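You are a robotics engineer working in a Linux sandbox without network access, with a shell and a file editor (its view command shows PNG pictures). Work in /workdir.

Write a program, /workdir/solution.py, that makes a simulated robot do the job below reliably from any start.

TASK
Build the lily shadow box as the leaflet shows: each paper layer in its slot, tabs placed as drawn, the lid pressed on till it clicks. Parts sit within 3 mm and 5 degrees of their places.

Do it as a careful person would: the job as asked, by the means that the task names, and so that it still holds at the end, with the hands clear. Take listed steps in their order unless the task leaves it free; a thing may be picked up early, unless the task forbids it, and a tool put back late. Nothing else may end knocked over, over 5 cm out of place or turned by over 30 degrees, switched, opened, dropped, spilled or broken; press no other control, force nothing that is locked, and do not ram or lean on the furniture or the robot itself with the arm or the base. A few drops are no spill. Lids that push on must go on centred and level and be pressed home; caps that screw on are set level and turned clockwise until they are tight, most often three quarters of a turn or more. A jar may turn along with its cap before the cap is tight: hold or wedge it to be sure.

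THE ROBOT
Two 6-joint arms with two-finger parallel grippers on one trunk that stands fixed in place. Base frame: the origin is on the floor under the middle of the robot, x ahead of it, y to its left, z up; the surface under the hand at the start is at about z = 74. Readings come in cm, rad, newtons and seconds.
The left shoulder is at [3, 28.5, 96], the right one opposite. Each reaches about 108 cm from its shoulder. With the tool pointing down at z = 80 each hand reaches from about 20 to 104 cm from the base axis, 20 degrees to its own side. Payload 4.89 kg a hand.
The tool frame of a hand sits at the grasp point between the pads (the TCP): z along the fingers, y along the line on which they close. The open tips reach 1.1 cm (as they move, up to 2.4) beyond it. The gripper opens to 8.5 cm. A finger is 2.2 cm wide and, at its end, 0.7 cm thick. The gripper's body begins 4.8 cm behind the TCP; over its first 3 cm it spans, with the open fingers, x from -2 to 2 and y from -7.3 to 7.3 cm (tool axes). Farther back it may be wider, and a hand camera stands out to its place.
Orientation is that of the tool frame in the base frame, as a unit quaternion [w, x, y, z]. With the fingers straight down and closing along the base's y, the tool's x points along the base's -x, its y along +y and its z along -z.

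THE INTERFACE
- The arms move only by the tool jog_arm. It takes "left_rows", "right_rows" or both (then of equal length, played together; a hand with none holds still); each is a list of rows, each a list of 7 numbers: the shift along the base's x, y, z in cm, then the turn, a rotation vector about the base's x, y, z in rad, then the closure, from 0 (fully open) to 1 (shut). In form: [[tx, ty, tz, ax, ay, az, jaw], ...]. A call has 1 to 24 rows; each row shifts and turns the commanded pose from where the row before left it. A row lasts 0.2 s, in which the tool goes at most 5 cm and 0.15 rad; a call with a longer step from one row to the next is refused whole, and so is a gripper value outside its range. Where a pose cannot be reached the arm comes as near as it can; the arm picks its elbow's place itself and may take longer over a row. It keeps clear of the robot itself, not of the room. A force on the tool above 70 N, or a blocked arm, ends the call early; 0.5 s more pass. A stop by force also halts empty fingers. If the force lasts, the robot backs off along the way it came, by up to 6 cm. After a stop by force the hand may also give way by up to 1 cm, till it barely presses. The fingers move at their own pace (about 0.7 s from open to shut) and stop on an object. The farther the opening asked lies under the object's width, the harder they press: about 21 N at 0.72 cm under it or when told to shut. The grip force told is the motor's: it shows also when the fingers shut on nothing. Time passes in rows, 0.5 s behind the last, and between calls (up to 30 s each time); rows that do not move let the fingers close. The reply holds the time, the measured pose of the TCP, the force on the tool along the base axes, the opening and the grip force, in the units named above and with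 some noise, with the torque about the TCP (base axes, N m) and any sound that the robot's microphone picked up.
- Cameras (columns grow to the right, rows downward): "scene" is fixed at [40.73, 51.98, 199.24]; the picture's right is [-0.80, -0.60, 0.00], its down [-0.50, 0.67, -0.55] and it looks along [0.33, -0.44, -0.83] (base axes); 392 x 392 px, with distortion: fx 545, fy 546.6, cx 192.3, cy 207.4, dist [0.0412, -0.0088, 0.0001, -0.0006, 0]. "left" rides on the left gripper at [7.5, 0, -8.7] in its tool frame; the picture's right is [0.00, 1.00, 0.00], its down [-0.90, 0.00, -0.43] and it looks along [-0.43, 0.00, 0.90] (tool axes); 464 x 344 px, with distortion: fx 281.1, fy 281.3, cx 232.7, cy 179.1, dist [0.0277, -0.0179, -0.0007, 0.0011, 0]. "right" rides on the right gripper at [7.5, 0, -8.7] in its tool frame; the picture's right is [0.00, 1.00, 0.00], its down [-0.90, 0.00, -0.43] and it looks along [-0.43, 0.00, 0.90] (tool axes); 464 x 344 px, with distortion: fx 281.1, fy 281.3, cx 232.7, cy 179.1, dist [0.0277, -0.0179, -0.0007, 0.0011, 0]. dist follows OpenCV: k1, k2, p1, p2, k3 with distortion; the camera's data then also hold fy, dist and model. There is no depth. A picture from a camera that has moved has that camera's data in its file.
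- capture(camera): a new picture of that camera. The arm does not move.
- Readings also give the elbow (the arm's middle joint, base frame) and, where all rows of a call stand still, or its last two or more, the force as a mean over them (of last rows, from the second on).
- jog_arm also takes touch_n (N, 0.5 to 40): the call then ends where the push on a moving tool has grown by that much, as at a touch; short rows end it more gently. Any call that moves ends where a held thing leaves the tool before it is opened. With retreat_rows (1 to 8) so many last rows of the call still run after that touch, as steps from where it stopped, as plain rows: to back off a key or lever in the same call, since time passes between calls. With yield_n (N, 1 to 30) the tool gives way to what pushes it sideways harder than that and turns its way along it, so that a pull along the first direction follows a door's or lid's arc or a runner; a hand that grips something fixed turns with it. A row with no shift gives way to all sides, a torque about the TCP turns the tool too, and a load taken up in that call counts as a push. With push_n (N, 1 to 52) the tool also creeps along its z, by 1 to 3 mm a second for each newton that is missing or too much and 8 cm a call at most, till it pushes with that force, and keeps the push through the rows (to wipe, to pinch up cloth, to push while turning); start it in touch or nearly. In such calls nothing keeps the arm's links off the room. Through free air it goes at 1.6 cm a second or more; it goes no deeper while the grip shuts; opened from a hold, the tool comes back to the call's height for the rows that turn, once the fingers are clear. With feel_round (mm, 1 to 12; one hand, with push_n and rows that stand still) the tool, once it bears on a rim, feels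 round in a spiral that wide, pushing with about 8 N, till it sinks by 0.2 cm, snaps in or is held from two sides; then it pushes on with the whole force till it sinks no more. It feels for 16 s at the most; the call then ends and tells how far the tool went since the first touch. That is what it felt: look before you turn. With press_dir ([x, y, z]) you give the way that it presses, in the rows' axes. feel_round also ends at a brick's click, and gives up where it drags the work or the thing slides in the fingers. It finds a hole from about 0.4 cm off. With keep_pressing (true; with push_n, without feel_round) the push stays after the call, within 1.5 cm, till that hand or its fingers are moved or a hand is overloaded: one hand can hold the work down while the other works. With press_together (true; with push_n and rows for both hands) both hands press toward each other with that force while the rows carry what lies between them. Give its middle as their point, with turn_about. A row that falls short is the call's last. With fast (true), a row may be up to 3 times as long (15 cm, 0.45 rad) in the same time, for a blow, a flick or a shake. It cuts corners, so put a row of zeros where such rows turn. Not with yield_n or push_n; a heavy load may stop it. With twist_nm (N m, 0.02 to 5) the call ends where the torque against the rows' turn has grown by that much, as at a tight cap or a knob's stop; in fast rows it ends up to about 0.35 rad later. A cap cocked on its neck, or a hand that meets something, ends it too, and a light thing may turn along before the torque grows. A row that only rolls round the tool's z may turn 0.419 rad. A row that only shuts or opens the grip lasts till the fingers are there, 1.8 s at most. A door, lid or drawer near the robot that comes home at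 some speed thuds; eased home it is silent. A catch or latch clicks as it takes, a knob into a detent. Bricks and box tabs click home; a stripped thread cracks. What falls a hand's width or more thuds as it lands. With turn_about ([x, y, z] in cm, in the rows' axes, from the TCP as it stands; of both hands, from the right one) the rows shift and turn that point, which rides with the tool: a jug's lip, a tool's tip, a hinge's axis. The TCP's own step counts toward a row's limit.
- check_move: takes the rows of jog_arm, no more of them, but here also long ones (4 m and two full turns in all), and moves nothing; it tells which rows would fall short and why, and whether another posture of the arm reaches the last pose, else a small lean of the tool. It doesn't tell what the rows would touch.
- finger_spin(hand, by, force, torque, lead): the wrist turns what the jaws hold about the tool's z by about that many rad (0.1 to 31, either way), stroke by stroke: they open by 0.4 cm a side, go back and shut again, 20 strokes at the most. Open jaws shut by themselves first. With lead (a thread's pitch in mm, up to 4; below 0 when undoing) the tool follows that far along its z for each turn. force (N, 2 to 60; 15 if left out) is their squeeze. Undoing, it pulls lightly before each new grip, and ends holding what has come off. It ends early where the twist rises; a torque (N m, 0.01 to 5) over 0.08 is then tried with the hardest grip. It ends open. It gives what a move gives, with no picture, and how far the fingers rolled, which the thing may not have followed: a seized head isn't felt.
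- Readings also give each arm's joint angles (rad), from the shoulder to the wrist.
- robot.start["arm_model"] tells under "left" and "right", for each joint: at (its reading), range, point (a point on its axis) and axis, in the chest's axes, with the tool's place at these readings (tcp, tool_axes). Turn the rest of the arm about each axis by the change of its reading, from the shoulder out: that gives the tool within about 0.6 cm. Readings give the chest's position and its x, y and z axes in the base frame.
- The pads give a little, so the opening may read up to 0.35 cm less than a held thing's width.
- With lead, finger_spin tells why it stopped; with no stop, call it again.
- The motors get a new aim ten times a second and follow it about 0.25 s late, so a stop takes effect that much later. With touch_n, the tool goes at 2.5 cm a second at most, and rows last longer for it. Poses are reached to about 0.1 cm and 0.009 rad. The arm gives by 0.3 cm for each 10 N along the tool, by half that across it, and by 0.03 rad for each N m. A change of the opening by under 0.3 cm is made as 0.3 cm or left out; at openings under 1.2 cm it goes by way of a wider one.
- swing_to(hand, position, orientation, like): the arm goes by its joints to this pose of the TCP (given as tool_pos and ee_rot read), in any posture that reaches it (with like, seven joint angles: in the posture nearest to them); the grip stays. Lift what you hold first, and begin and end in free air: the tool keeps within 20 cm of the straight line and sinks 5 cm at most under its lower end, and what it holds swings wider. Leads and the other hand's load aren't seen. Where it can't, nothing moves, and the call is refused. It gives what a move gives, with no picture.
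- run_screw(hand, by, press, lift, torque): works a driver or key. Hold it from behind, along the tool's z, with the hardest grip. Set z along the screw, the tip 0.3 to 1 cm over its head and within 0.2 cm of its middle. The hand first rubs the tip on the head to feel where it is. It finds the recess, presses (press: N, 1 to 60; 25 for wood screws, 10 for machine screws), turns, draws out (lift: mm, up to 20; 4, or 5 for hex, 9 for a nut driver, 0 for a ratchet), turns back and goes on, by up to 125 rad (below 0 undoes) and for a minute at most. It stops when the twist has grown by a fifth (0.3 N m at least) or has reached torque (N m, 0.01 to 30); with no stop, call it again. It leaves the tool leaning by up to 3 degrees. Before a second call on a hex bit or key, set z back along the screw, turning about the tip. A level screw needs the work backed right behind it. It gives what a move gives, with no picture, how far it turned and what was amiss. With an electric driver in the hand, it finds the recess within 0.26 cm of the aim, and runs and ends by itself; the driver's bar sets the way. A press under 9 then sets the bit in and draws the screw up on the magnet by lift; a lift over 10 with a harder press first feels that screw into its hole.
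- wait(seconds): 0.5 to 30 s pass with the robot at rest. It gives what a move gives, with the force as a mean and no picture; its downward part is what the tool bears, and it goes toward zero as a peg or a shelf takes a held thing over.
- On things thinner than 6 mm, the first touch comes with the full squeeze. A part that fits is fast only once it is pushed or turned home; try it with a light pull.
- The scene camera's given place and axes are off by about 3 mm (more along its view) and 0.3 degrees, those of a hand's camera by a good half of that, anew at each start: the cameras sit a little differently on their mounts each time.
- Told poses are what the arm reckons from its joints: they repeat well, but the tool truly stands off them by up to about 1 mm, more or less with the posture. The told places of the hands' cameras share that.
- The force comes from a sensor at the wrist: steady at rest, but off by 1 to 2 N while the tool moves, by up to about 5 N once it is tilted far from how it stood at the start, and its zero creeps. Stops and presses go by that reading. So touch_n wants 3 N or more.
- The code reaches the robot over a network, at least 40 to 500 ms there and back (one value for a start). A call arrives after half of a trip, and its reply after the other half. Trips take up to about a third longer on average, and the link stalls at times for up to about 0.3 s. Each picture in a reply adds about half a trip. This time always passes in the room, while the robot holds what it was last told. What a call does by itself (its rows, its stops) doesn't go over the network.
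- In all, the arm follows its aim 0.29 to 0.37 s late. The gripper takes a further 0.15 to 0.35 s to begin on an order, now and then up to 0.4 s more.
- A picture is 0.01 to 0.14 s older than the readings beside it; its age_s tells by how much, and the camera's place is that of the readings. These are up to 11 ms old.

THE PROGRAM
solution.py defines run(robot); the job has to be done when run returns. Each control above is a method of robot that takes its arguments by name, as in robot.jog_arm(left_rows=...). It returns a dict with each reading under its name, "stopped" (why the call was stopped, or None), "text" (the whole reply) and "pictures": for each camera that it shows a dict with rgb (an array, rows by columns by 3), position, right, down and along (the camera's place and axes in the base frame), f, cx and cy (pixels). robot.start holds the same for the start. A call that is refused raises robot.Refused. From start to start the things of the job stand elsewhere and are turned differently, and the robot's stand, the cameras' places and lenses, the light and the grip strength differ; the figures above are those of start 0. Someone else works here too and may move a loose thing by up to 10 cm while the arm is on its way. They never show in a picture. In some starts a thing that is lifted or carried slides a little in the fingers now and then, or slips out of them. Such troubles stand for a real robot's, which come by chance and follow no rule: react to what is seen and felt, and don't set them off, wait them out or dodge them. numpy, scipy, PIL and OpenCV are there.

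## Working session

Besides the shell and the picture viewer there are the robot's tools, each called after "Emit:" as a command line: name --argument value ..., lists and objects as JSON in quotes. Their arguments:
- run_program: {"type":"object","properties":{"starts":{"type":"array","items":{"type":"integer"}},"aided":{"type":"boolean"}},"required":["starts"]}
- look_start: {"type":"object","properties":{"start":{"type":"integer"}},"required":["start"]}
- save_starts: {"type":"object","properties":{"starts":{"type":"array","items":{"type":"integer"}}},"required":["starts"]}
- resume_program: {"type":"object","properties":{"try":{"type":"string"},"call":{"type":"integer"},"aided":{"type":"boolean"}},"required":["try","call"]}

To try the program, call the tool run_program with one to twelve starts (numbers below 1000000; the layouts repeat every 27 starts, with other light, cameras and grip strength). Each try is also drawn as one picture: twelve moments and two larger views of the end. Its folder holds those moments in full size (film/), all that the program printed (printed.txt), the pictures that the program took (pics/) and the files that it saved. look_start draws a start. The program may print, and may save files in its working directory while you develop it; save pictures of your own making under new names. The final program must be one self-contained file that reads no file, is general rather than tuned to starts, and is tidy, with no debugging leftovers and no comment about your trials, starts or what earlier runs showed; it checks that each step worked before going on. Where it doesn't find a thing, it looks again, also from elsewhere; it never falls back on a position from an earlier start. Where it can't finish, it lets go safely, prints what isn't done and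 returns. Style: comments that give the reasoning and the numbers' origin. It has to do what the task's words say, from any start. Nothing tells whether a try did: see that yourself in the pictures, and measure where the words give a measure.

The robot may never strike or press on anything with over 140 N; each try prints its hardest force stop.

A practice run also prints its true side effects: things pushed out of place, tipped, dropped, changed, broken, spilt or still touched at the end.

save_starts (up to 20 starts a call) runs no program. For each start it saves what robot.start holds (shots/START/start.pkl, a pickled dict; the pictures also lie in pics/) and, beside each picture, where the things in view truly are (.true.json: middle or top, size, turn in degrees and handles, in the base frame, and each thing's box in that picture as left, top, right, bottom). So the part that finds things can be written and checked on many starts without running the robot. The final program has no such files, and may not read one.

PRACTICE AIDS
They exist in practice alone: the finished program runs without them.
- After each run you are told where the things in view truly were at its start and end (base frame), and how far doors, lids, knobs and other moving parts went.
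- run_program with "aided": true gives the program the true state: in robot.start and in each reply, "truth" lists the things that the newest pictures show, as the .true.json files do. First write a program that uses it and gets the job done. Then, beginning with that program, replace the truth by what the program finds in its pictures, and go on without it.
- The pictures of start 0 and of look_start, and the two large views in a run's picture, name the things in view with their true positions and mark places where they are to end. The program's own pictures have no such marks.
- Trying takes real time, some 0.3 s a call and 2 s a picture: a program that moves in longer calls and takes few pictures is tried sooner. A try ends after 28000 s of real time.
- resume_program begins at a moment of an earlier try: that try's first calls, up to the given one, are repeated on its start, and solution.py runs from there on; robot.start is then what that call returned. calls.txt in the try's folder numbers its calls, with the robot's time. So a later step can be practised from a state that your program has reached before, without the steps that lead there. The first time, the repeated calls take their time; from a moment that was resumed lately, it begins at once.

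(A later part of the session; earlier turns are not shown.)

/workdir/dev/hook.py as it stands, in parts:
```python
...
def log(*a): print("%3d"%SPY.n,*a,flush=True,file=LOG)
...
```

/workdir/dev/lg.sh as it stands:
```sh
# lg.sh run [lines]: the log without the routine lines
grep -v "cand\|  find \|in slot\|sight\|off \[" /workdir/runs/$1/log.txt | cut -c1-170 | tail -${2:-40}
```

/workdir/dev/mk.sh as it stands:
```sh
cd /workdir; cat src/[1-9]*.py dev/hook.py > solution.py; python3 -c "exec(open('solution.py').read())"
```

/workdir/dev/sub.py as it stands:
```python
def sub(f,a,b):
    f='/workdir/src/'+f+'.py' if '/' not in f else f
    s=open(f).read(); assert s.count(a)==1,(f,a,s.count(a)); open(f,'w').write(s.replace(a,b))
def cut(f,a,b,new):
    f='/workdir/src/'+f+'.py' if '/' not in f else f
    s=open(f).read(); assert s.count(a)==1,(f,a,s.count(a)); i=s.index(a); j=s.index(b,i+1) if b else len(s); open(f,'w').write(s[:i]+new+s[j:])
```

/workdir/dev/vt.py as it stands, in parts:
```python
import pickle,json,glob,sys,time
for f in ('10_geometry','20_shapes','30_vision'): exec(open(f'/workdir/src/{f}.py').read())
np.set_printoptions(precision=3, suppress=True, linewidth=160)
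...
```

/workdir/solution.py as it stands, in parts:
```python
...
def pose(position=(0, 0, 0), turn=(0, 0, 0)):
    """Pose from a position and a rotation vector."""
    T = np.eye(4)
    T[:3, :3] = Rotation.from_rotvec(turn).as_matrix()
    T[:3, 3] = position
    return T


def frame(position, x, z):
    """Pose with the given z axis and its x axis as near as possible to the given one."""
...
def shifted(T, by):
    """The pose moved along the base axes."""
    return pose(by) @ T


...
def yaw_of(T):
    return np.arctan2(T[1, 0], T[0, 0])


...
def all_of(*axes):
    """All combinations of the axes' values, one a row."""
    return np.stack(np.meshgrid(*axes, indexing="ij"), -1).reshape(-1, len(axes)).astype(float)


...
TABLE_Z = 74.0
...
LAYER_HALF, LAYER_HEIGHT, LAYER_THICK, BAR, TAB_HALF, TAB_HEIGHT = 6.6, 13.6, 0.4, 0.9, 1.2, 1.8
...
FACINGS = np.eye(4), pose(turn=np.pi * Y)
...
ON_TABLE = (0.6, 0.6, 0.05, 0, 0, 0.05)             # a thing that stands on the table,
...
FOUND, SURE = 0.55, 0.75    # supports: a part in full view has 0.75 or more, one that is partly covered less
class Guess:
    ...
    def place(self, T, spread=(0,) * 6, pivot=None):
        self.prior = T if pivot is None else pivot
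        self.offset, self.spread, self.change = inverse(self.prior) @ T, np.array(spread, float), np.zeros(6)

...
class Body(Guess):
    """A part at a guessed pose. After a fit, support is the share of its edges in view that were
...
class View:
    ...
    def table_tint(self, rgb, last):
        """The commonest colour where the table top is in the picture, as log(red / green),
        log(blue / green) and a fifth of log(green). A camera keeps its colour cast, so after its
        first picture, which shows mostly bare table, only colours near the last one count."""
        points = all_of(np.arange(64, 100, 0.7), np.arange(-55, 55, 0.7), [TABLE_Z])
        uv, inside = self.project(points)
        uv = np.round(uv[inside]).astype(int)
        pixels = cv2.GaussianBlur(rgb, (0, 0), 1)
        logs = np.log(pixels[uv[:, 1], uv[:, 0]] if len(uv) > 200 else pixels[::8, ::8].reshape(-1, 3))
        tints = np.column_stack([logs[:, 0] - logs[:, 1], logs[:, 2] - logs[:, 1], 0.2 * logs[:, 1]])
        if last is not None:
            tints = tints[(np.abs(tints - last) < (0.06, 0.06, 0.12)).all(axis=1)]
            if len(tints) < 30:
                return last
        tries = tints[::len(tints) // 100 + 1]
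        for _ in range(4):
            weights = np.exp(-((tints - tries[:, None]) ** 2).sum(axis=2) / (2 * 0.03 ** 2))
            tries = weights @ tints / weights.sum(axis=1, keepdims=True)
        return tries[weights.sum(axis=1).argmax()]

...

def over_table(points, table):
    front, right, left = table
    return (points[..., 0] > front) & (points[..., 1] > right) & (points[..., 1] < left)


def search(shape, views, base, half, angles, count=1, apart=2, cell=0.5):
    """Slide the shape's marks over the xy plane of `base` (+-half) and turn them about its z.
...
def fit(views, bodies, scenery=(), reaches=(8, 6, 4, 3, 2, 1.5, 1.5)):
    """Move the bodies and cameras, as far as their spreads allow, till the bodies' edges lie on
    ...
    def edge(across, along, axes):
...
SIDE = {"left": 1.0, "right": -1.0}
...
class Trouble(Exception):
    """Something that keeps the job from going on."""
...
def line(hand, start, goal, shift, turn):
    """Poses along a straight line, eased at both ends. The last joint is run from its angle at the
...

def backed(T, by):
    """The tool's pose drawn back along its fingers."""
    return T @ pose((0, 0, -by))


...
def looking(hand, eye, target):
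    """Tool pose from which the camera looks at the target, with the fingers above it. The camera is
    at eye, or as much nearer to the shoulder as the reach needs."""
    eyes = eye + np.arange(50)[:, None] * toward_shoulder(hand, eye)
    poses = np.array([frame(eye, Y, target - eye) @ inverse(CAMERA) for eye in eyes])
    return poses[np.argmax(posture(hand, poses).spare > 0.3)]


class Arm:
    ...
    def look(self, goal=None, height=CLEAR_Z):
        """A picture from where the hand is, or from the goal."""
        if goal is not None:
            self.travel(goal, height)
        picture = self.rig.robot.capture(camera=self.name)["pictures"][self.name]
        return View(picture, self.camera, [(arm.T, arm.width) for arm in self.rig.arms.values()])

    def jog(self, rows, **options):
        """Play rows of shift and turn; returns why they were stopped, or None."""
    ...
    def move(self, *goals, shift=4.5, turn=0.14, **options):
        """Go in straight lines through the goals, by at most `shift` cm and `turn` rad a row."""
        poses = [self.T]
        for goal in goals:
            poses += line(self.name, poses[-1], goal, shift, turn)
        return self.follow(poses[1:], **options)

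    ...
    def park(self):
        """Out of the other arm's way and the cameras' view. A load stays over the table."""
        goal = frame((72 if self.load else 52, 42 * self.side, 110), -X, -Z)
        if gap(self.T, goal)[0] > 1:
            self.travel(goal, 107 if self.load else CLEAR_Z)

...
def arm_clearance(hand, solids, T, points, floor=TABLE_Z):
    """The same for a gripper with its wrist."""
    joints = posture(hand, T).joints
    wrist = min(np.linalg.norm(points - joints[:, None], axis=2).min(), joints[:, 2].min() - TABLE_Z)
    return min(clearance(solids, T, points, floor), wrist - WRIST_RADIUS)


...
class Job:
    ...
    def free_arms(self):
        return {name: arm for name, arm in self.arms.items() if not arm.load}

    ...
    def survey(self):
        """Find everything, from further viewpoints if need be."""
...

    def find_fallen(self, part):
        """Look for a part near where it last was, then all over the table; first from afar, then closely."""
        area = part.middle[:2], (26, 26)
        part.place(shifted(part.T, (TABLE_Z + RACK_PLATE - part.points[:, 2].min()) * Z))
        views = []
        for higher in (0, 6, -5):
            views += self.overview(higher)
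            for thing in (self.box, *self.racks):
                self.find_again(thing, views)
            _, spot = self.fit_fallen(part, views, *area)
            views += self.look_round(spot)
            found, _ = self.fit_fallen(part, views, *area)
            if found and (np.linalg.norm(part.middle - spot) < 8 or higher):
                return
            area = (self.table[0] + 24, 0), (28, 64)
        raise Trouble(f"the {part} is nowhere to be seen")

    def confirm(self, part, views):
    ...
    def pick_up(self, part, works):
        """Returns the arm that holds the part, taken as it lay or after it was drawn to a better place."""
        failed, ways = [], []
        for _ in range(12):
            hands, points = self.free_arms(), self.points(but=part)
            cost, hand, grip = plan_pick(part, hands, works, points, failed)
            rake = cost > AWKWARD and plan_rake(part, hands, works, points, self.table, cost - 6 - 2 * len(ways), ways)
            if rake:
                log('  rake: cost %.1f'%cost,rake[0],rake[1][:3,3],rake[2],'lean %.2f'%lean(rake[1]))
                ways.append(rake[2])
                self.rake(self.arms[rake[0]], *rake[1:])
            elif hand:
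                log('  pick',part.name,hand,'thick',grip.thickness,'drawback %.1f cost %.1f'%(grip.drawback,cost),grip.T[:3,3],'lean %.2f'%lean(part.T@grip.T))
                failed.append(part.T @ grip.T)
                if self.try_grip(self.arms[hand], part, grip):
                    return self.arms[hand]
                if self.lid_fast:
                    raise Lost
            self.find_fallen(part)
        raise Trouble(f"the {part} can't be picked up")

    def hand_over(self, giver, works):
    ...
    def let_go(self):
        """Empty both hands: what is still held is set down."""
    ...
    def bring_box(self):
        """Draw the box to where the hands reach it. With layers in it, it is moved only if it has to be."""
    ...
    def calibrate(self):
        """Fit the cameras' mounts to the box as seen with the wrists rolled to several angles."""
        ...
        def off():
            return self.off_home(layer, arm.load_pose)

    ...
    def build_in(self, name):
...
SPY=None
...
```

```bash
cd /workdir; cat > dev/mg.py <<'E'
# margins of logged runs
import glob,re,sys,os,numpy as np
for d in sorted(sum((glob.glob('/workdir/runs/'+a) for a in sys.argv[1:]),[])):
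    if not os.path.exists(d+'/log.txt'): continue
    L=open(d+'/log.txt').read(); f=lambda p:re.findall(p,L)
    home=[(float(v),n) for n,v in f(r'home\? (\w+) (-?[\d.]+) ')]
    sights={}
    for c,n,s in f(r'(\d+)   sight (\w+) \S+ ([\d.]+)'): sights[c]=max(sights.get(c,(0,'')),(float(s),n))
    ent=[(float(a),float(b)) for a,b in f(r'entered \[\s*\S+\s+(\S+)\s+(\S+?)\s*\]')]
    err=[np.abs(np.array(x.split(),float)).max() for x in f(r'home\? \w+ \S+ ERR \[(.*?)\]')]
    lost=['%s@%s'%(n,'/'.join('%.0f'%float(v) for v in p.split())) for n,p in f(r'LOST (\w+) \[(.*?)\]')]
    print(os.path.basename(d)[4:],'home',min(home,default=''),'err %.2f'%max(err,default=0),'sight',min(sights.values(),default=''),'enter',len(ent),'lid',f(r'home\? lid (.*)'),'vote',min((abs(round(float(v))) for v in f(r'vote (\S+)')),default=''),
      'fail',len(f('FAILED')),'rake',len(f('raked')),'ho',len(f('hand over')),'felt',len(f('go: ')),'stop',len(f('stopped: (?!.*left the tool)')),'press',len(f('lid touch')),lost)
    P=open(d+'/printed.txt').read().strip()
    if P: print('   ',P[-300:])
E
python dev/mg.py '036_*'
```

```text
start1000 home (0.78, 'green') err 0.14 sight (0.8, 'pink') enter 8 lid ['True 0.99 0.06'] vote 12 fail 0 rake 0 ho 0 felt 1 stop 0 press 1 []
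start1001 home (0.79, 'green') err 0.14 sight (0.79, 'pink') enter 8 lid ['True 1.00 0.09'] vote 10 fail 0 rake 0 ho 0 felt 1 stop 0 press 1 ['cream@76/-4/94', 'pink@78/-18/105']
start1002 home (0.79, 'green') err 0.08 sight (0.81, 'green') enter 8 lid ['True 0.99 0.06'] vote 7 fail 0 rake 0 ho 0 felt 1 stop 0 press 1 []
start1003 home (0.64, 'cream') err 0.10 sight (0.8, 'black') enter 8 lid ['True 0.96 0.03'] vote 10 fail 0 rake 0 ho 0 felt 1 stop 0 press 1 []
start1004 home (0.69, 'cream') err 0.19 sight (0.75, 'cream') enter 8 lid ['True 0.97 0.08'] vote 10 fail 0 rake 0 ho 0 felt 1 stop 0 press 1 []
start1005 home (0.73, 'green') err 0.10 sight (0.79, 'black') enter 8 lid ['True 0.98 0.07'] vote 11 fail 0 rake 0 ho 0 felt 0 stop 0 press 1 []
start1006 home (0.75, 'green') err 0.11 sight (0.77, 'cream') enter 8 lid ['True 0.99 0.07'] vote 9 fail 0 rake 0 ho 0 felt 1 stop 0 press 1 []
start1007 home (0.66, 'cream') err 0.15 sight (0.75, 'pink') enter 8 lid ['True 0.99 0.10'] vote 8 fail 0 rake 0 ho 0 felt 1 stop 0 press 1 []
start1008 home (0.65, 'cream') err 0.14 sight (0.77, 'blue') enter 9 lid ['True 0.98 0.04'] vote 11 fail 0 rake 0 ho 0 felt 2 stop 0 press 1 ['lid@68/26/84', 'lid@72/50/98']
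start1009 home (0.12, 'pink') err 0.16 sight (0.76, 'cream') enter 8 lid ['True 0.98 0.08'] vote 11 fail 0 rake 0 ho 1 felt 1 stop 0 press 1 ['black@80/-19/105']
start1010 home (0.77, 'green') err 0.10 sight (0.73, 'black') enter 8 lid ['True 0.99 0.07'] vote 14 fail 0 rake 0 ho 0 felt 1 stop 0 press 1 ['lid@71/-24/97', 'lid@72/-28/97']
start1011 home (0.52, 'pink') err 0.24 sight (0.74, 'pink') enter 8 lid ['True 1.00 0.08'] vote 3 fail 0 rake 0 ho 0 felt 1 stop 0 press 1 []
```

```bash
cd /workdir; sed -n 150,310p src/45_grips.py
```

```text
    other = next(name for name in SIDE if name != hand)
    return 3 if any(works(other, g) and can_follow(grip, g) for g in part.grips) else 7


def plan_pick(part, hands, works, points, failed=()):
    """The cheapest way to pick up a part as it lies, keeping off the points and, if it can be, away
    from the tool poses that failed. works(hand, grip) tells whether no hand-over has to follow."""
    options, best = [], Pick(np.inf, None, None)
    poses = part.T @ np.array([grip.T for grip in part.grips])
    floor = min(TABLE_Z, part.points[:, 2].min())       # it may dip over the table's edge
    for hand in hands:
        spares = np.min([spare_reach(hand, T) for T in (poses, backed(poses, 6), shifted(poses, 3 * Z))], axis=0)
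        for grip, T, spare in zip(part.grips, poses, spares):
            if spare > 0.5 and lean(T) < STEEPEST:
                again = sum(gap(T, old)[0] < 2.5 and gap(T, old)[1] < 0.4 for old in failed)
                cost = grip.drawback + 2 * lean(T) + 10 * max(lean(T) - 1, 0) + 0.4 * max(6 - spare, 0) + 5 * again
                options.append(Pick(cost - 0.02 * SIDE[hand] * T[1, 3], hand, grip))
    for cost, hand, grip in sorted(options, key=lambda option: option.cost):
        T, solids = part.T @ grip.T, reaching(grip)
        if cost < best.cost and clearance(solids, T, points, floor) > -0.4:
            # The tips may just touch what the part lies on; all the rest needs room, also on its way down.
            # Failing that, a brush will do: the hand feels its way, and the layers have play.
            solids[:2, 1, 2] -= 0.6
            room = min(arm_clearance(hand, solids, U, points, floor)
                       for U in [T, *(raised(hand, shifted(backed(T, 6), rise * Z)) for rise in (2, 5, 9, 14))])
            cost += 5 * max(1.2 - room, 0) + 10 * (room < 0.1) + detour(part, hand, grip, works)
            if room > -0.3 and cost < best.cost:
                best = Pick(cost, hand, grip)
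    return best


def plan_press(part, way, hands, points):
    """The hand and tool pose with which shut finger tips can press on a lying part and draw it the
    way, or None. They slip a little, so they start well inside its rim, if they can at its front."""
    low, high = part.shape.solids[0]
    inner = all_of((-0.27, 0, 0.27), (-0.27, 0, 0.27), [np.copysign(0.5, part.T[2, 2])])
    solids = gripper_solids(0)
    solids[:2, 1, 2] -= 1
    for spot in sorted(apply(part.T, (low + high) / 2 + (high - low) * inner), key=lambda spot: -spot @ way):
        nearer_first = sorted(hands, key=lambda hand: -SIDE[hand] * spot[1])
        for tilt, hand, sign in itertools.product((0, 0.35, 0.7), nearer_first, (1, -1)):
            away = -toward_shoulder(hand, spot)
            z = away * np.sin(tilt) - Z * np.cos(tilt)
            T = frame(spot + 0.7 * np.sin(tilt) * (Z + away) - tip_reach(0) * z, sign * np.cross(Z, away), z)
            poses = [shifted(T, by) for by in (way, 4 * Z, 0 * Z, way / 3, way / 1.5)]
            if (spare_reach(hand, poses).min() > 1 and distance(solids, T, part.points) > 0
                    and all(arm_clearance(hand, solids, U, points) > 0.5 for U in poses)):
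                return hand, T
    return None


def plan_rake(part, hands, works, points, table, limit, tried):
    """How to draw a lying part to where picking it up costs less than the limit or, with no limit,
    at least into the open and nearer: (hand, tool pose, the tool's way), or None."""
    lying, middle, options = part.T, part.middle, []
    for length, angle in itertools.product((4, 8, 12, 16), np.arange(16) * np.pi / 8):
        ahead = np.array([np.cos(angle), np.sin(angle), 0])
        goal = middle + length * ahead
        if (abs(lying[2, 2]) > 0.7 and over_table(goal + 3 * ahead - 1.5 * X, table)
                and goal[0] < max(WORK_DEPTH - 4, middle[0] + 0.1)):
            rub = max((distances(part.shape.pieces, shifted(lying, s * ahead + 0.1 * Z), points) < 0).sum()
                      for s in np.arange(2, length + 1, 2))
            free = min(np.hypot(*(points - goal)[:, :2].T).min(), 14)
            spare = max(posture(hand, frame(goal, X, -Z)).spare for hand in hands)
            again = sum(unit(old) @ ahead > 0.9 for old in tried)
            options.append((0.2 * length + 0.3 * rub - 0.5 * free + 0.5 * max(8 - spare, 0) + 5 * again, length, ahead))
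    best = (np.inf, None)
    for cost, length, ahead in sorted(options, key=lambda option: option[0]):
        way = (length + 2) * ahead
        press = cost + AWKWARD < best[0] and plan_press(part, way, hands, points)
        if press:
            part.place(shifted(lying, length * ahead))
            pick = plan_pick(part, hands, works, points).cost
            part.place(lying)
            if pick <= limit and cost + min(pick, 25) < best[0]:
                best = (cost + min(pick, 25), (*press, way))
    return best[1]


def foot_of(part):
    """The middle of a part's lowest edge."""
    return part.points[part.points[:, 2] < part.points[:, 2].min() + 0.3].mean(axis=0)


def straightened(layer):
    """The pose of a leaning layer when it is swung upright about its foot."""
    normal = layer.T[:3, 2]
    return pose(foot_of(layer), np.cross(normal, unit(normal * (1, 1, 0)))) @ shifted(layer.T, -foot_of(layer))


def plan_lift(hand, part, grip, points):
    """The first move with a part that was just gripped: out of a slot, from under something or, by a
    swing about its lowest edge, out of another layer's window. It rubs little on the points, and the
    rise after it hooks none."""
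    start, solids = part.T @ grip.T, gripper_solids(grip.thickness)
    top = start[2, 3] + max(points[:, 2].max() - part.points[:, 2].min(), 6)
    points = points[np.linalg.norm(points[:, :2] - part.middle[:2], axis=1) < 18]
    foot = foot_of(part)
    axis = unit(np.cross(part.middle - foot, Z) + 1e-6 * X)
    ways = [Z, *part.T[:3, :3].T, *-part.T[:3, :3].T, -start[:3, 2]]
    ways += [unit([np.cos(a), np.sin(a), rise]) for a in np.arange(8) * np.pi / 4 for rise in (0.25, 1)]

    def gaps(T):
        return np.minimum(distances(part.shape.pieces, T @ inverse(grip.T), points), distances(solids, T, points))

    def rub(a, b, stride, margin):
        return stride * sum((np.maximum(margin - gaps(T), 0) ** 2).sum() for T in line(hand, a, b, stride, stride / 8))

    def moved(move):
        return pose(foot + move[:3], move[3:]) @ shifted(start, -foot)

    def better(best, move):
        cost = 0.1 * np.linalg.norm(move[:3] - 2.5 * Z) + np.linalg.norm(move[3:])
        if cost < best[0] and move[2] > 0.2 and spare_reach(hand, moved(move)) > 0.3:
            cost += rub(moved(move), raised(hand, moved(move), top), 0.6, 0.7)
            if cost < best[0]:
                cost += 30 * rub(start, moved(move), 0.35, touching)
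                return min(best, (cost, move), key=lambda option: option[0])
        return best

    # The fits are off by a few millimetres, so what seems to touch the part already may seem to pass through it.
    touching = np.where(np.minimum(gaps(start), distances(part.shape.solids, part.T, points)) < 0.3, -1, 0.05)
    best, rng = (np.inf, np.append(2.5 * Z, 0 * Z)), np.random.default_rng(0)
    for swing, length, way in itertools.product((0, 0.25, 0.5), (2.5, 5, 1, 8), [way for way in ways if way[2] > 0.2]):
        best = better(best, np.append(length * way, swing * axis))
    for stride in np.geomspace(1, 0.3, 200):
        if best[0] > 2:
            best = better(best, best[1] + stride * rng.normal(0, (1, 1, 1, 0.1, 0.1, 0.1)))
    log('  lift cost %.1f'%best[0],best[1])
    return moved(best[1])


def plan_hand_over(giver, works, points, table):
    """Where to hold out the giver's load, and the other hand's grip on it. The two tools form a V
    over the back of the work place, with each wrist on its own side."""
    part, held, taker = giver.load, giver.grip, giver.other
    turns = np.tile(np.eye(4), (3000, 1, 1))
    turns[:, :3, :3] = Rotation.from_quat(np.random.default_rng(0).normal(size=(len(turns), 4))).as_matrix()
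    places = np.concatenate([shifted(turns @ pose(-part.shape.middle), (table[0] + x, 0, 101)) for x in (13, 20)])

    def cost(arm, poses):
        spare, roll, joints = posture(arm.name, poses)
        able = (spare > 2) & (np.abs(roll) < 2.7) & (lean(poses) < 1.15) & (arm.side * joints[:, 0, 1] > 12)
        return np.where(able, 2 * lean(poses) ** 2 + 0.3 * np.maximum(6 - spare, 0) - 0.1 * poses[:, 0, 3], np.inf)

    costs = cost(giver, places @ held.T)
    places, costs = places[np.isfinite(costs)], costs[np.isfinite(costs)]
    grips = [g for g in part.grips if g.drawback < 4 and g.thickness != BAR and can_follow(held, g)]
    options = []
    for grip in grips:
        total = costs + np.maximum(*(cost(taker, backed(places @ grip.T, by)) for by in (0, 12)))
        total += grip.drawback + 2 * detour(part, taker.name, grip, works)
        options += [(total[k], places[k], grip) for k in np.argsort(total)[:5] if np.isfinite(total[k])]
    for _, T, grip in sorted(options, key=lambda option: option[0]):
        if all(arm_clearance(arm.name, reaching(g), T @ g.T, points) > 2 for arm, g in ((giver, held), (taker, grip))):
            return T, grip
    raise Lost
```

```bash
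cd /workdir; grep -A14 "home? pink" runs/036_start1009/log.txt | cut -c1-150; grep vote runs/036_start1011/log.txt; cat dev/pics.py; n=$(grep "home? pink" runs/036_start1009/log.txt | head -1 | cut -d' ' -f1); python dev/pics.py view/a.png 1.3 2 036_start1009:$((n-1)),$n
```

```text
214   home? pink 0.12 ERR [0.01 0.02 0.01] tilt 0/0
229   find shadow box [73.66  2.13  1.57] moved 0.02 sup 0.98 seen 2735 err [0.06 0.03 0.11]
229   find rack left [80.93 20.07 -1.69] moved 0.17 sup 0.92 seen 2432 err [ 0.03 -0.03  0.34]
229   find rack right [ 82.53 -39.38  -2.21] moved 0.23 sup 0.96 seen 1637 err [-0.07 -0.08  0.2 ]
229   in slot? pink 0.89 sup 0.94 ERR [ 0.03  0.04 -0.  ] tilt 0/0 yaw 90
229   in slot? pink 0.93 sup 0.48 ERR [ 0.42  0.08 -0.06] tilt 0/0 yaw 86
229   in slot? pink 0.93 sup 0.38 ERR [ 0.87  0.08 -0.06] tilt 0/0 yaw 82
229   in slot? pink 0.59 sup 0.33 ERR [ 1.31  0.15 -0.06] tilt 0/0 yaw 79
237   in slot? pink 0.90 sup 0.90 ERR [ 0.07 -0.   -0.05] tilt 0/0 yaw 90
237   in slot? pink 0.92 sup 0.38 ERR [ 0.43  0.06 -0.07] tilt 0/0 yaw 86
237   in slot? pink 0.53 sup 0.37 ERR [ 0.88  0.05 -0.02] tilt 0/0 yaw 82
241   find rack left [80.98 20.09 -1.69] moved 0.06 sup 0.90 seen 1190 err [ 0.08 -0.01  0.27]
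244 took red 0 0.39
251   sight red 0 0.95 ['0.95'] [ 0.11  0.   -0.15 -0.    0.    0.  ] ERR [0.06 0.01 0.13] tilt 0/0
255   sight red 0 0.90 ['0.95'] [-0.01  0.   -0.01 -0.   -0.    0.  ] ERR [-0.01  0.06  0.05] tilt 0/0
 11 window vote 3.4830976
 66 window vote 12.804569
# pics.py out scale cols run:call,call ...
import sys,pickle,cv2,numpy as np
out,sc,cols=sys.argv[1],float(sys.argv[2]),int(sys.argv[3]); ims=[]
for a in sys.argv[4:]:
    run,calls=a.split(':'); S=pickle.load(open('/workdir/runs/'+run+'/shots.pkl','rb'))
    for c in calls.split(','):
        s=min(S,key=lambda s:abs(s['call']-int(c)))
        i=cv2.resize(np.ascontiguousarray(s['rgb'][...,::-1]),None,fx=sc,fy=sc,interpolation=cv2.INTER_CUBIC if sc>=1 else cv2.INTER_AREA); cv2.putText(i,f"{run} {s['call']} {s['cam']} {s['tag']}",(2,12),0,0.4,(0,0,255),1); ims.append(i)
H,W=ims[0].shape[:2]; o=np.zeros(((len(ims)+cols-1)//cols*H,cols*W,3),np.uint8)
for k,i in enumerate(ims): o[k//cols*H:k//cols*H+H,k%cols*W:k%cols*W+W]=i
cv2.imwrite(out,o)
```

View /workdir/view/a.png

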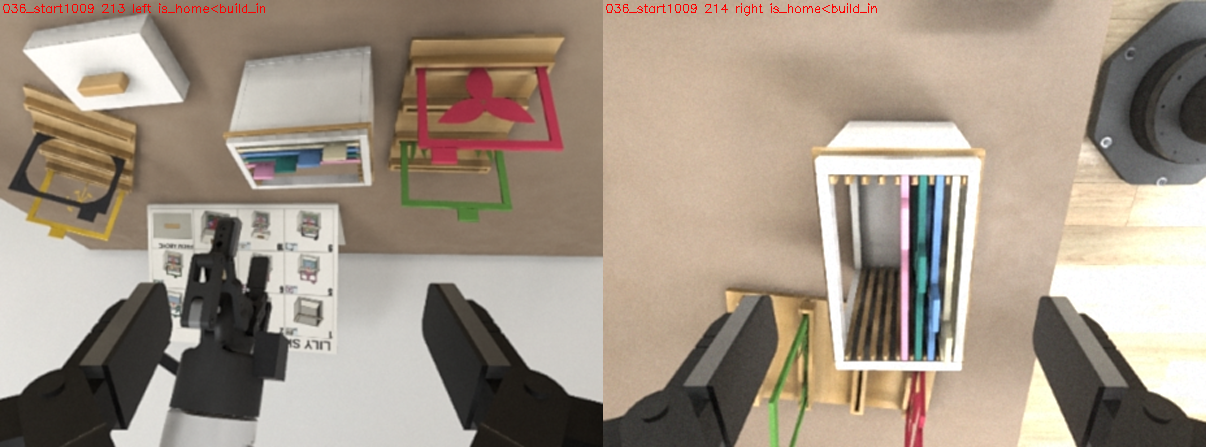

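```bash
cd /workdir; grep -B12 -A6 "LOST cream" runs/036_start1001/log.txt | grep -v "  find" | cut -c1-170; for r in 1001 1008 1009 1010; do echo == $r; grep -B3 -A3 "LOST [^c]" runs/036_start$r/log.txt | grep -v "  find\|cand" | cut -c1-150; done
```

```text
 43       TRUTH shadow box [86.7, 1.5, 80.4] -> [72.9, 0.2, 80.4] -90.0 0
 61 window vote 10.173855
 68 took cream 0 0.41
 74   sight cream 0 0.92 ['1.00'] [-0.   -0.   -0.14  0.   -0.01 -0.  ] ERR [ 0.02 -0.01  0.05] tilt 1/1
 78   sight cream 0 0.91 ['0.94'] [-0.03 -0.   -0.04  0.    0.    0.  ] ERR [-0.02 -0.04  0.12] tilt 0/0
 78     off [-0.06 12.41 -0.03]
 79     entered [-0.06 10.2  -0.03] [-0.4 -0.1  0.5]
 81   sight cream 0 0.88 ['0.99'] [-0.01 -0.    0.01  0.    0.    0.  ] ERR [-0.02 -0.03  0.1 ] tilt 0/0
 83    [stopped: stopped in row 13 (right hand): the held thing left the tool; the commanded pose is now the measured one]
 84 LOST cream [76.13 -3.8  93.62]
103   in slot? cream 0.71 sup 0.73 ERR [ 0.   -0.05  0.12] tilt 0/0 yaw -90
103   in slot? cream 0.70 sup 0.54 ERR [-0.37 -0.04  0.07] tilt 0/0 yaw -86
103   in slot? cream 0.56 sup 0.40 ERR [-0.84 -0.03  0.15] tilt 0/0 yaw -82
== 1001
179 took pink 0 0.41
181    [stopped: stopped in row 7 (right hand): the held thing left the tool; the commanded pose is now the measured one]
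181    [heard: thud]
182 LOST pink [ 77.7  -18.18 104.63]
== 1008
 22   set down lid [72.5  52.   80.29]
 22   go: felt
 23    [stopped: stopped in row 10 (left hand): the held thing left the tool; the commanded pose is now the measured one]
 24 LOST lid [68.43 25.81 83.73]
 34       TRUTH shadow box lid [66.7, 15.3, 76.9] -> [68.0, 21.9, 76.9] -94.0 0
--
 61   go: felt
 63    [stopped: stopped in row 23 (left hand): the held thing left the tool; the commanded pose is now the measured one]
 63    [heard: thud]
 64 LOST lid [72.22 50.49 97.72]
 75       TRUTH shadow box lid [68.0, 21.9, 76.9] -> [72.0, 49.4, 76.9] 157.0 0
== 1009
346 took black 0 0.39
349    [stopped: stopped in row 18 (right hand): the held thing left the tool; the commanded pose is now the measured one]
349    [heard: thud, thud]
350 LOST black [ 80.06 -18.93 105.04]
358       TRUTH black paper layer [80.4, -37.7, 81.6] -> [83.2, -9.8, 74.2] 31.0 90
== 1010
339   lift [ 0.07 -0.05  2.56] [0.   0.01 0.  ] 1.4 stands False weight 1.7
340    [stopped: stopped in row 18 (right hand): the held thing left the tool; the commanded pose is now the measured one]
340    [heard: thud]
341 LOST lid [ 71.24 -23.82  96.9 ]
349       TRUTH shadow box lid [72.7, -45.8, 76.9] -> [71.6, -28.6, 79.1] -55.0 0
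--
375   lift cost 0.0 [0.  0.  2.5 0.  0.  0. ]
377   lift [-0.11  0.02  2.6 ] [-0. -0.  0.] 1.4 stands False weight 0.8
378    [stopped: stopped in row 6 (right hand): the held thing left the tool; the commanded pose is now the measured one]
379 LOST lid [ 71.61 -28.17  96.89]
```

```bash
cd /workdir; cp -r src old/src_c; cat > /tmp/e.py <<'E'
exec(open('dev/sub.py').read())
sub('40_arm','''def backed(T, by):''','''def past_table(hand, start, goal):
    """The stages of a way from the floor to the table's top, or back; none for other ways. They lie
    so near to the robot that a layer in the hand passes the table's edge."""
    if below_table(start) == below_table(goal):
        return []
    stages = [frame((38, 14 * SIDE[hand], z), -X, -Z) for z in (30, 106)]
    return stages if below_table(start) else stages[::-1]


def backed(T, by):''')
sub('40_arm','''            poses += line(self.name, poses[-1], goal, shift, turn)
''','''            for stage in [*past_table(self.name, poses[-1], goal), goal]:
                poses += line(self.name, poses[-1], stage, shift, turn)
''')
sub('30_vision','''def over_table(points, table):''','''def below_table(T):
    return T[2, 3] < TABLE_Z - 8


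def over_table(points, table):''')
sub('30_vision','''        points = all_of(np.arange(64, 100, 0.7), np.arange(-55, 55, 0.7), [TABLE_Z])
''','''        if below_table(self.T):
            return last
        points = all_of(np.arange(64, 100, 0.7), np.arange(-55, 55, 0.7), [TABLE_Z])
''')
sub('45_grips','''    wrist = min(np.linalg.norm(points - joints[:, None], axis=2).min(), joints[:, 2].min() - TABLE_Z)
''','''    wrist = min(np.linalg.norm(points - joints[:, None], axis=2).min(), joints[:, 2].min() - floor)
''')
sub('45_grips','''# it may dip over the table's edge''','''# it may dip over the table's edge, or lie on the floor''')
sub('60_job','''    def find_fallen(self, part):
        """Look for a part near where it last was, then all over the table; first from afar, then closely."""''','''    def find_on_floor(self, layer):
        """Whether the layer is to be seen on the floor in front of the table, where it can only lie flat."""
        views, bodies = [], []
        for arm in self.free_arms().values():
            for eye, target in (((26, 26, 58), (46, 26, 0)), ((28, 6, 58), (46, 2, 0))):
                arm.move(looking(arm.name, np.multiply(eye, (1, arm.side, 1)), np.multiply(target, (1, arm.side, 1))))
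                views.append(arm.look())
            arm.park()
        for facing in FACINGS:
            floor = pose((46, 0, LAYER_THICK / 2)) @ facing
            for score, T in search(layer.shape, views, floor, (32, 55), np.radians(np.arange(0, 360, 6)), count=4):
                body = Body(layer.shape, T, ON_TABLE, T @ pose(layer.shape.middle))
                fit(views, [body])
                log('     floor %.2f sup %.2f seen %.0f'%(score,body.support,body.seen),self.off(layer,body.T),'yaw %.0f'%np.degrees(yaw_of(body.T)))
                bodies.append((score + body.support, body))
        _, body = max(bodies, key=lambda option: option[0])
        if body.support > FOUND:
            layer.place(body.T)
        return body.support > FOUND

    def find_fallen(self, part):
        """Look for a part near where it last was, then all over the table; first from afar, then closely."""''')
sub('60_job','''            if found and (np.linalg.norm(part.middle - spot) < 8 or higher):
                return
''','''            if found and (np.linalg.norm(part.middle - spot) < 8 or higher):
                return
            if not found and part is self.layer and self.find_on_floor(part):
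                return
''')
sub('60_job','''                if self.lid_fast:
                    raise Lost
''','''                if self.lid_fast:
                    raise Lost
            elif below_table(part.T):
                raise Trouble(f"the {part} lies on the floor, out of reach")
''')
E
python /tmp/e.py
cat > dev/floor.py <<'E'
# ---- practice harness: lets each of the first layers fall off the table's front edge ----
_take=Job.take_from_rack
def take(self,rack,name):
    arm=_take(self,rack,name)
    if name in NAMES:
        rng=np.random.default_rng(int(SPY.start['pictures']['left']['rgb'].sum())+SPY.n)
        T=arm.T.copy(); T[:3,3]=(self.table[0]+rng.uniform(-3,0.5),arm.side*rng.uniform(10,24),T[2,3]); arm.move(T); arm.move(shifted(T,-8*Z))
        arm.closure=float(np.clip(1-(arm.width+3)/8.5,0,1)); load,arm.load=arm.load,None; arm.jog(np.zeros((1,6))); arm.jog(np.zeros((3,6))); arm.closure=1.0
        arm.jog(np.zeros((1,6))); arm.load=load; log('TEST DROP',name,T[:3,3]); raise Lost
    return arm
Job.take_from_rack=take
def build(self):
    self.survey(); self.bring_box(); self.calibrate()
    for name in NAMES:
        try: self.build_in(name)
        except Trouble as t: log('TROUBLE',t); print(t); self.let_go(); self.layer=None
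Job.build=build
E
sh dev/mk.sh; (cat dev/floor.py; echo "NAMES=['cream','blue','pink','red']") >> solution.py; grep -n "floor=0" src/*.py
```

```text
src/60_job.py:425:        goal = next((T for T in goals if arm_clearance(arm.name, solids, T, others, floor=0) > 1.4), goals[0])
```

Emit:
run_program --starts '[1000]' --aided true

```text
start 1000: the program ran to its end; ended at 6720 s after 2179 calls; force stops 0; side effects: shadow red on the floor; shadow pink on the floor; shadow blue on the floor; shadow cream on the floor; picture: runs/037_start1000/film.png
truly, at the start (base frame, cm): shadow box middle [89.9, -4.8, 80.4], turned -112.0 degrees; black paper layer middle [73.9, -27.5, 81.6], turned -74.0 degrees; green paper layer middle [77.7, 25.9, 81.6], turned -118.0 degrees; yellow paper layer middle [85.4, -24.2, 81.6], turned -74.0 degrees; red paper layer middle [67.5, 31.3, 81.6], turned -118.0 degrees; pink paper layer middle [79.6, -25.9, 81.6], turned -74.0 degrees; teal paper layer middle [83.0, 23.1, 81.6], turned -118.0 degrees; blue paper layer middle [72.8, 28.5, 81.6], turned -118.0 degrees; cream paper layer middle [68.1, -29.2, 81.6], turned -74.0 degrees; shadow box lid middle [67.8, 4.2, 76.9], turned 115.0 degrees; slotted rack middle [76.5, -26.7, 75.1], turned -74.0 degrees; slotted rack middle [75.3, 27.2, 75.1], turned -118.0 degrees
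truly, at the end (base frame, cm): shadow box middle [72.5, 0.1, 80.4], turned -90.0 degrees; black paper layer middle [73.9, -27.5, 81.6], turned -74.0 degrees; green paper layer middle [77.7, 25.9, 81.6], turned -118.0 degrees; yellow paper layer middle [85.4, -24.2, 81.6], turned -74.0 degrees; red paper layer middle [44.8, 17.7, 0.5], turned -5.0 degrees; pink paper layer middle [35.3, -0.9, 0.5], turned 164.0 degrees; teal paper layer middle [83.0, 23.2, 81.6], turned -118.0 degrees; blue paper layer middle [34.8, 10.5, 0.2], turned 21.0 degrees; cream paper layer middle [56.9, 7.8, 0.2], turned -173.0 degrees; shadow box lid middle [86.4, 42.1, 76.9], turned 150.0 degrees; slotted rack middle [75.3, 27.2, 75.1], turned -118.0 degrees
the cream layer lies on the floor, out of reach
the blue layer can't be picked up
the pink layer can't be picked up
the red layer can't be picked up
```

```bash
cd /workdir; ls; wc -l src/*; sh dev/lg.sh 037_start1000 2000 | grep -n "floor\|confirm\|PICK FAILED\|pick \|stopped" | cut -c1-220 | head -80
```

```text
dev
old
pics
runs
shots
solution.py
src
start0
view
    83 src/10_geometry.py
   219 src/20_shapes.py
   451 src/30_vision.py
   227 src/40_arm.py
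   308 src/45_grips.py
   124 src/50_plan.py
   768 src/60_job.py
  2180 total
3: 11   pick lid left thick 1.4 drawback 0.0 cost -0.1 [0.   0.   6.29] lean 0.00
4: 17   confirm lid 1.00 459 [ 0.19  0.2   0.01  0.01 -0.    0.  ] ERR [ 0.09 -0.1   0.02] tilt 0/0
20:126      floor 0.65 sup 0.24 seen 51 ERR [-7.01 51.67 -0.  ] tilt 90/90 yaw 179
21:126      floor 0.64 sup 0.40 seen 52 ERR [21.3  36.71  0.  ] tilt 90/90 yaw -3
22:126      floor 0.62 sup 0.18 seen 18 ERR [ 18.96 -52.59  -0.  ] tilt 90/90 yaw 92
23:126      floor 0.62 sup 0.36 seen 227 ERR [-38.69 -37.44   0.01] tilt 90/90 yaw -90
24:126      floor 0.66 sup 0.31 seen 25 ERR [19.59 39.43  0.  ] tilt 90/90 yaw -91
25:126      floor 0.62 sup 0.30 seen 45 ERR [ 19.1  -51.48  -0.  ] tilt 90/90 yaw 0
26:126      floor 0.61 sup 0.86 seen 640 ERR [-0.1   1.76 -0.02] tilt 90/90 yaw -172
27:126      floor 0.61 sup 0.27 seen 54 ERR [10.87 34.36 -0.  ] tilt 90/90 yaw -153
28:126   pick cream left thick 2.4 drawback 3.0 cost 13.8 [ 4.2  -0.4  -2.17] lean 0.00
31:134   confirm cream 0.84 277 [-0.03 -0.03  0.04 -0.   -0.   -0.  ] ERR [-0.07  1.73 -0.06] tilt 90/90
34:137   PICK FAILED 4.24
37:175      floor 0.63 sup 0.13 seen 38 ERR [-35.79  53.38   0.  ] tilt 90/90 yaw -166
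38:175      floor 0.63 sup 0.20 seen 33 ERR [-6.09 51.58 -0.  ] tilt 90/90 yaw -179
39:175      floor 0.63 sup 0.33 seen 44 ERR [20.54 32.47  0.  ] tilt 90/90 yaw 90
40:175      floor 0.62 sup 0.22 seen 65 ERR [-37.23 -63.94   0.  ] tilt 90/90 yaw -0
41:175      floor 0.65 sup 0.42 seen 67 ERR [ -6.93 -65.74  -0.01] tilt 90/90 yaw -180
42:175      floor 0.64 sup 0.48 seen 72 ERR [20.34 34.45  0.  ] tilt 90/90 yaw 180
43:175      floor 0.64 sup 0.27 seen 29 ERR [19.77 38.49 -0.  ] tilt 90/90 yaw -87
44:175      floor 0.63 sup 0.34 seen 46 ERR [20.16 32.84  0.  ] tilt 90/90 yaw -90
47:209      floor 0.65 sup 0.97 seen 677 ERR [ 0.18 -0.   -0.01] tilt 90/90 yaw -172
48:209      floor 0.64 sup 0.38 seen 56 ERR [20.46 34.65 -0.  ] tilt 90/90 yaw -2
49:209      floor 0.61 sup 0.52 seen 360 ERR [1.56 0.38 0.02] tilt 90/90 yaw -82
50:209      floor 0.60 sup 0.12 seen 27 ERR [-6.66 52.39 -0.  ] tilt 90/90 yaw -179
51:209      floor 0.64 sup 0.88 seen 649 ERR [-0.08  1.78 -0.01] tilt 90/90 yaw -172
52:209      floor 0.63 sup 0.29 seen 40 ERR [18.08 37.64 -0.01] tilt 90/90 yaw -87
53:209      floor 0.61 sup 0.09 seen 24 ERR [  5.4  -53.91   0.  ] tilt 90/90 yaw 85
54:209      floor 0.60 sup 0.93 seen 640 ERR [ 0.16 -0.01 -0.01] tilt 90/90 yaw 8
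55:209 TROUBLE the cream layer lies on the floor, out of reach
63:268      floor 1.19 sup 0.97 seen 1024 ERR [-0.03 -0.04  0.03] tilt 90/90 yaw 21
64:268      floor 0.67 sup 0.44 seen 452 ERR [ 2.56 -6.63  0.02] tilt 90/90 yaw -159
65:268      floor 0.58 sup 0.41 seen 447 ERR [-3.1  -1.23  0.02] tilt 90/90 yaw 21
66:268      floor 0.55 sup 0.90 seen 944 ERR [ 0.63 -1.71  0.04] tilt 90/90 yaw -159
67:268      floor 0.88 sup 0.87 seen 925 ERR [-0.03 -0.04  0.04] tilt 90/90 yaw -159
68:268      floor 0.74 sup 0.87 seen 927 ERR [-0.02 -0.03  0.03] tilt 90/90 yaw -159
69:268      floor 0.67 sup 0.42 seen 431 ERR [ 2.57 -6.67  0.02] tilt 90/90 yaw 21
70:268      floor 0.58 sup 0.43 seen 472 ERR [-3.66 -1.46  0.02] tilt 90/90 yaw -159
71:268   pick blue left thick 0.9 drawback 3.0 cost 8.2 [-3.3  -2.25  2.23] lean 0.00
75:278   confirm blue 0.94 389 [ 0.11 -0.06  0.02  0.02 -0.    0.  ] ERR [ 0.1  -0.06  0.06] tilt 89/90
78:281   PICK FAILED 2.68
81:321      floor 1.21 sup 0.96 seen 1022 ERR [-0.   -0.05  0.03] tilt 90/90 yaw 21
82:321      floor 0.68 sup 0.44 seen 451 ERR [ 2.57 -6.66  0.02] tilt 90/90 yaw -159
83:321      floor 0.59 sup 0.41 seen 440 ERR [-2.78 -1.14  0.02] tilt 90/90 yaw 21
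84:321      floor 0.55 sup 0.90 seen 941 ERR [ 0.65 -1.72  0.03] tilt 90/90 yaw -159
85:321      floor 0.90 sup 0.87 seen 924 ERR [-0.   -0.05  0.03] tilt 90/90 yaw -159
86:321      floor 0.76 sup 0.87 seen 922 ERR [ 0.01 -0.04  0.03] tilt 90/90 yaw -159
87:321      floor 0.68 sup 0.41 seen 423 ERR [ 2.58 -6.69  0.02] tilt 90/90 yaw 21
88:321      floor 0.60 sup 0.41 seen 454 ERR [-3.52 -1.42  0.02] tilt 90/90 yaw -159
89:321   pick blue left thick 0.9 drawback 3.0 cost 8.2 [-3.3  -2.25  2.23] lean 0.00
92:329   confirm blue 0.97 504 [ 0.04  0.01  0.03  0.   -0.    0.  ] ERR [ 0.03 -0.03  0.06] tilt 90/90
95:332   PICK FAILED 2.72
98:370      floor 1.22 sup 0.97 seen 1024 ERR [-0.02 -0.06  0.04] tilt 90/90 yaw 21
99:370      floor 0.68 sup 0.42 seen 435 ERR [ 2.54 -6.66  0.02] tilt 90/90 yaw -159
100:370      floor 0.59 sup 0.43 seen 465 ERR [-2.33 -0.95  0.02] tilt 90/90 yaw 21
101:370      floor 0.56 sup 0.89 seen 932 ERR [ 0.63 -1.74  0.04] tilt 90/90 yaw -159
102:370      floor 0.90 sup 0.87 seen 924 ERR [-0.03 -0.06  0.04] tilt 90/90 yaw -159
103:370      floor 0.76 sup 0.87 seen 924 ERR [-0.02 -0.06  0.04] tilt 90/90 yaw -159
104:370      floor 0.68 sup 0.42 seen 429 ERR [ 2.54 -6.68  0.02] tilt 90/90 yaw 21
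105:370      floor 0.59 sup 0.41 seen 445 ERR [-3.41 -1.38  0.02] tilt 90/90 yaw -159
106:370   pick blue left thick 0.9 drawback 3.0 cost 8.3 [-6.15 -4.75  2.23] lean 0.00
109:378   confirm blue 0.95 409 [ 0.07 -0.03 -0.01  0.02 -0.    0.  ] ERR [ 0.05 -0.06  0.03] tilt 89/90
112:381   PICK FAILED 2.72
115:418      floor 1.23 sup 0.97 seen 1027 ERR [-0.04 -0.05  0.03] tilt 90/90 yaw 21
116:418      floor 0.68 sup 0.43 seen 438 ERR [ 2.54 -6.66  0.02] tilt 90/90 yaw -159
117:418      floor 0.59 sup 0.44 seen 470 ERR [-2.13 -0.86  0.01] tilt 90/90 yaw 21
118:418      floor 0.56 sup 0.90 seen 942 ERR [ 0.62 -1.72  0.02] tilt 90/90 yaw -159
119:418      floor 0.90 sup 0.87 seen 929 ERR [-0.04 -0.05  0.03] tilt 90/90 yaw -159
120:418      floor 0.76 sup 0.87 seen 929 ERR [-0.03 -0.04  0.02] tilt 90/90 yaw -159
121:418      floor 0.68 sup 0.43 seen 437 ERR [ 2.54 -6.67  0.02] tilt 90/90 yaw 21
122:418      floor 0.59 sup 0.42 seen 458 ERR [-3.65 -1.46  0.01] tilt 90/90 yaw -159
123:418   pick blue left thick 0.9 drawback 3.0 cost 8.3 [-6.15 -4.75  2.23] lean 0.00
127:428   confirm blue 0.99 530 [ 0.1  -0.01  0.04 -0.01  0.   -0.  ] ERR [ 0.06 -0.01  0.07] tilt 90/90
130:431   PICK FAILED 2.68
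133:468      floor 1.21 sup 0.97 seen 1025 ERR [-0.02 -0.05  0.03] tilt 90/90 yaw 21
134:468      floor 0.68 sup 0.41 seen 423 ERR [ 2.57 -6.69  0.02] tilt 90/90 yaw -159
135:468      floor 0.58 sup 0.42 seen 458 ERR [-2.31 -0.93  0.02] tilt 90/90 yaw 21
136:468      floor 0.56 sup 0.90 seen 947 ERR [ 0.64 -1.72  0.04] tilt 90/90 yaw -159
137:468      floor 0.89 sup 0.88 seen 934 ERR [-0.02 -0.05  0.04] tilt 90/90 yaw -159
138:468      floor 0.76 sup 0.88 seen 937 ERR [-0.01 -0.04  0.04] tilt 90/90 yaw -159
```

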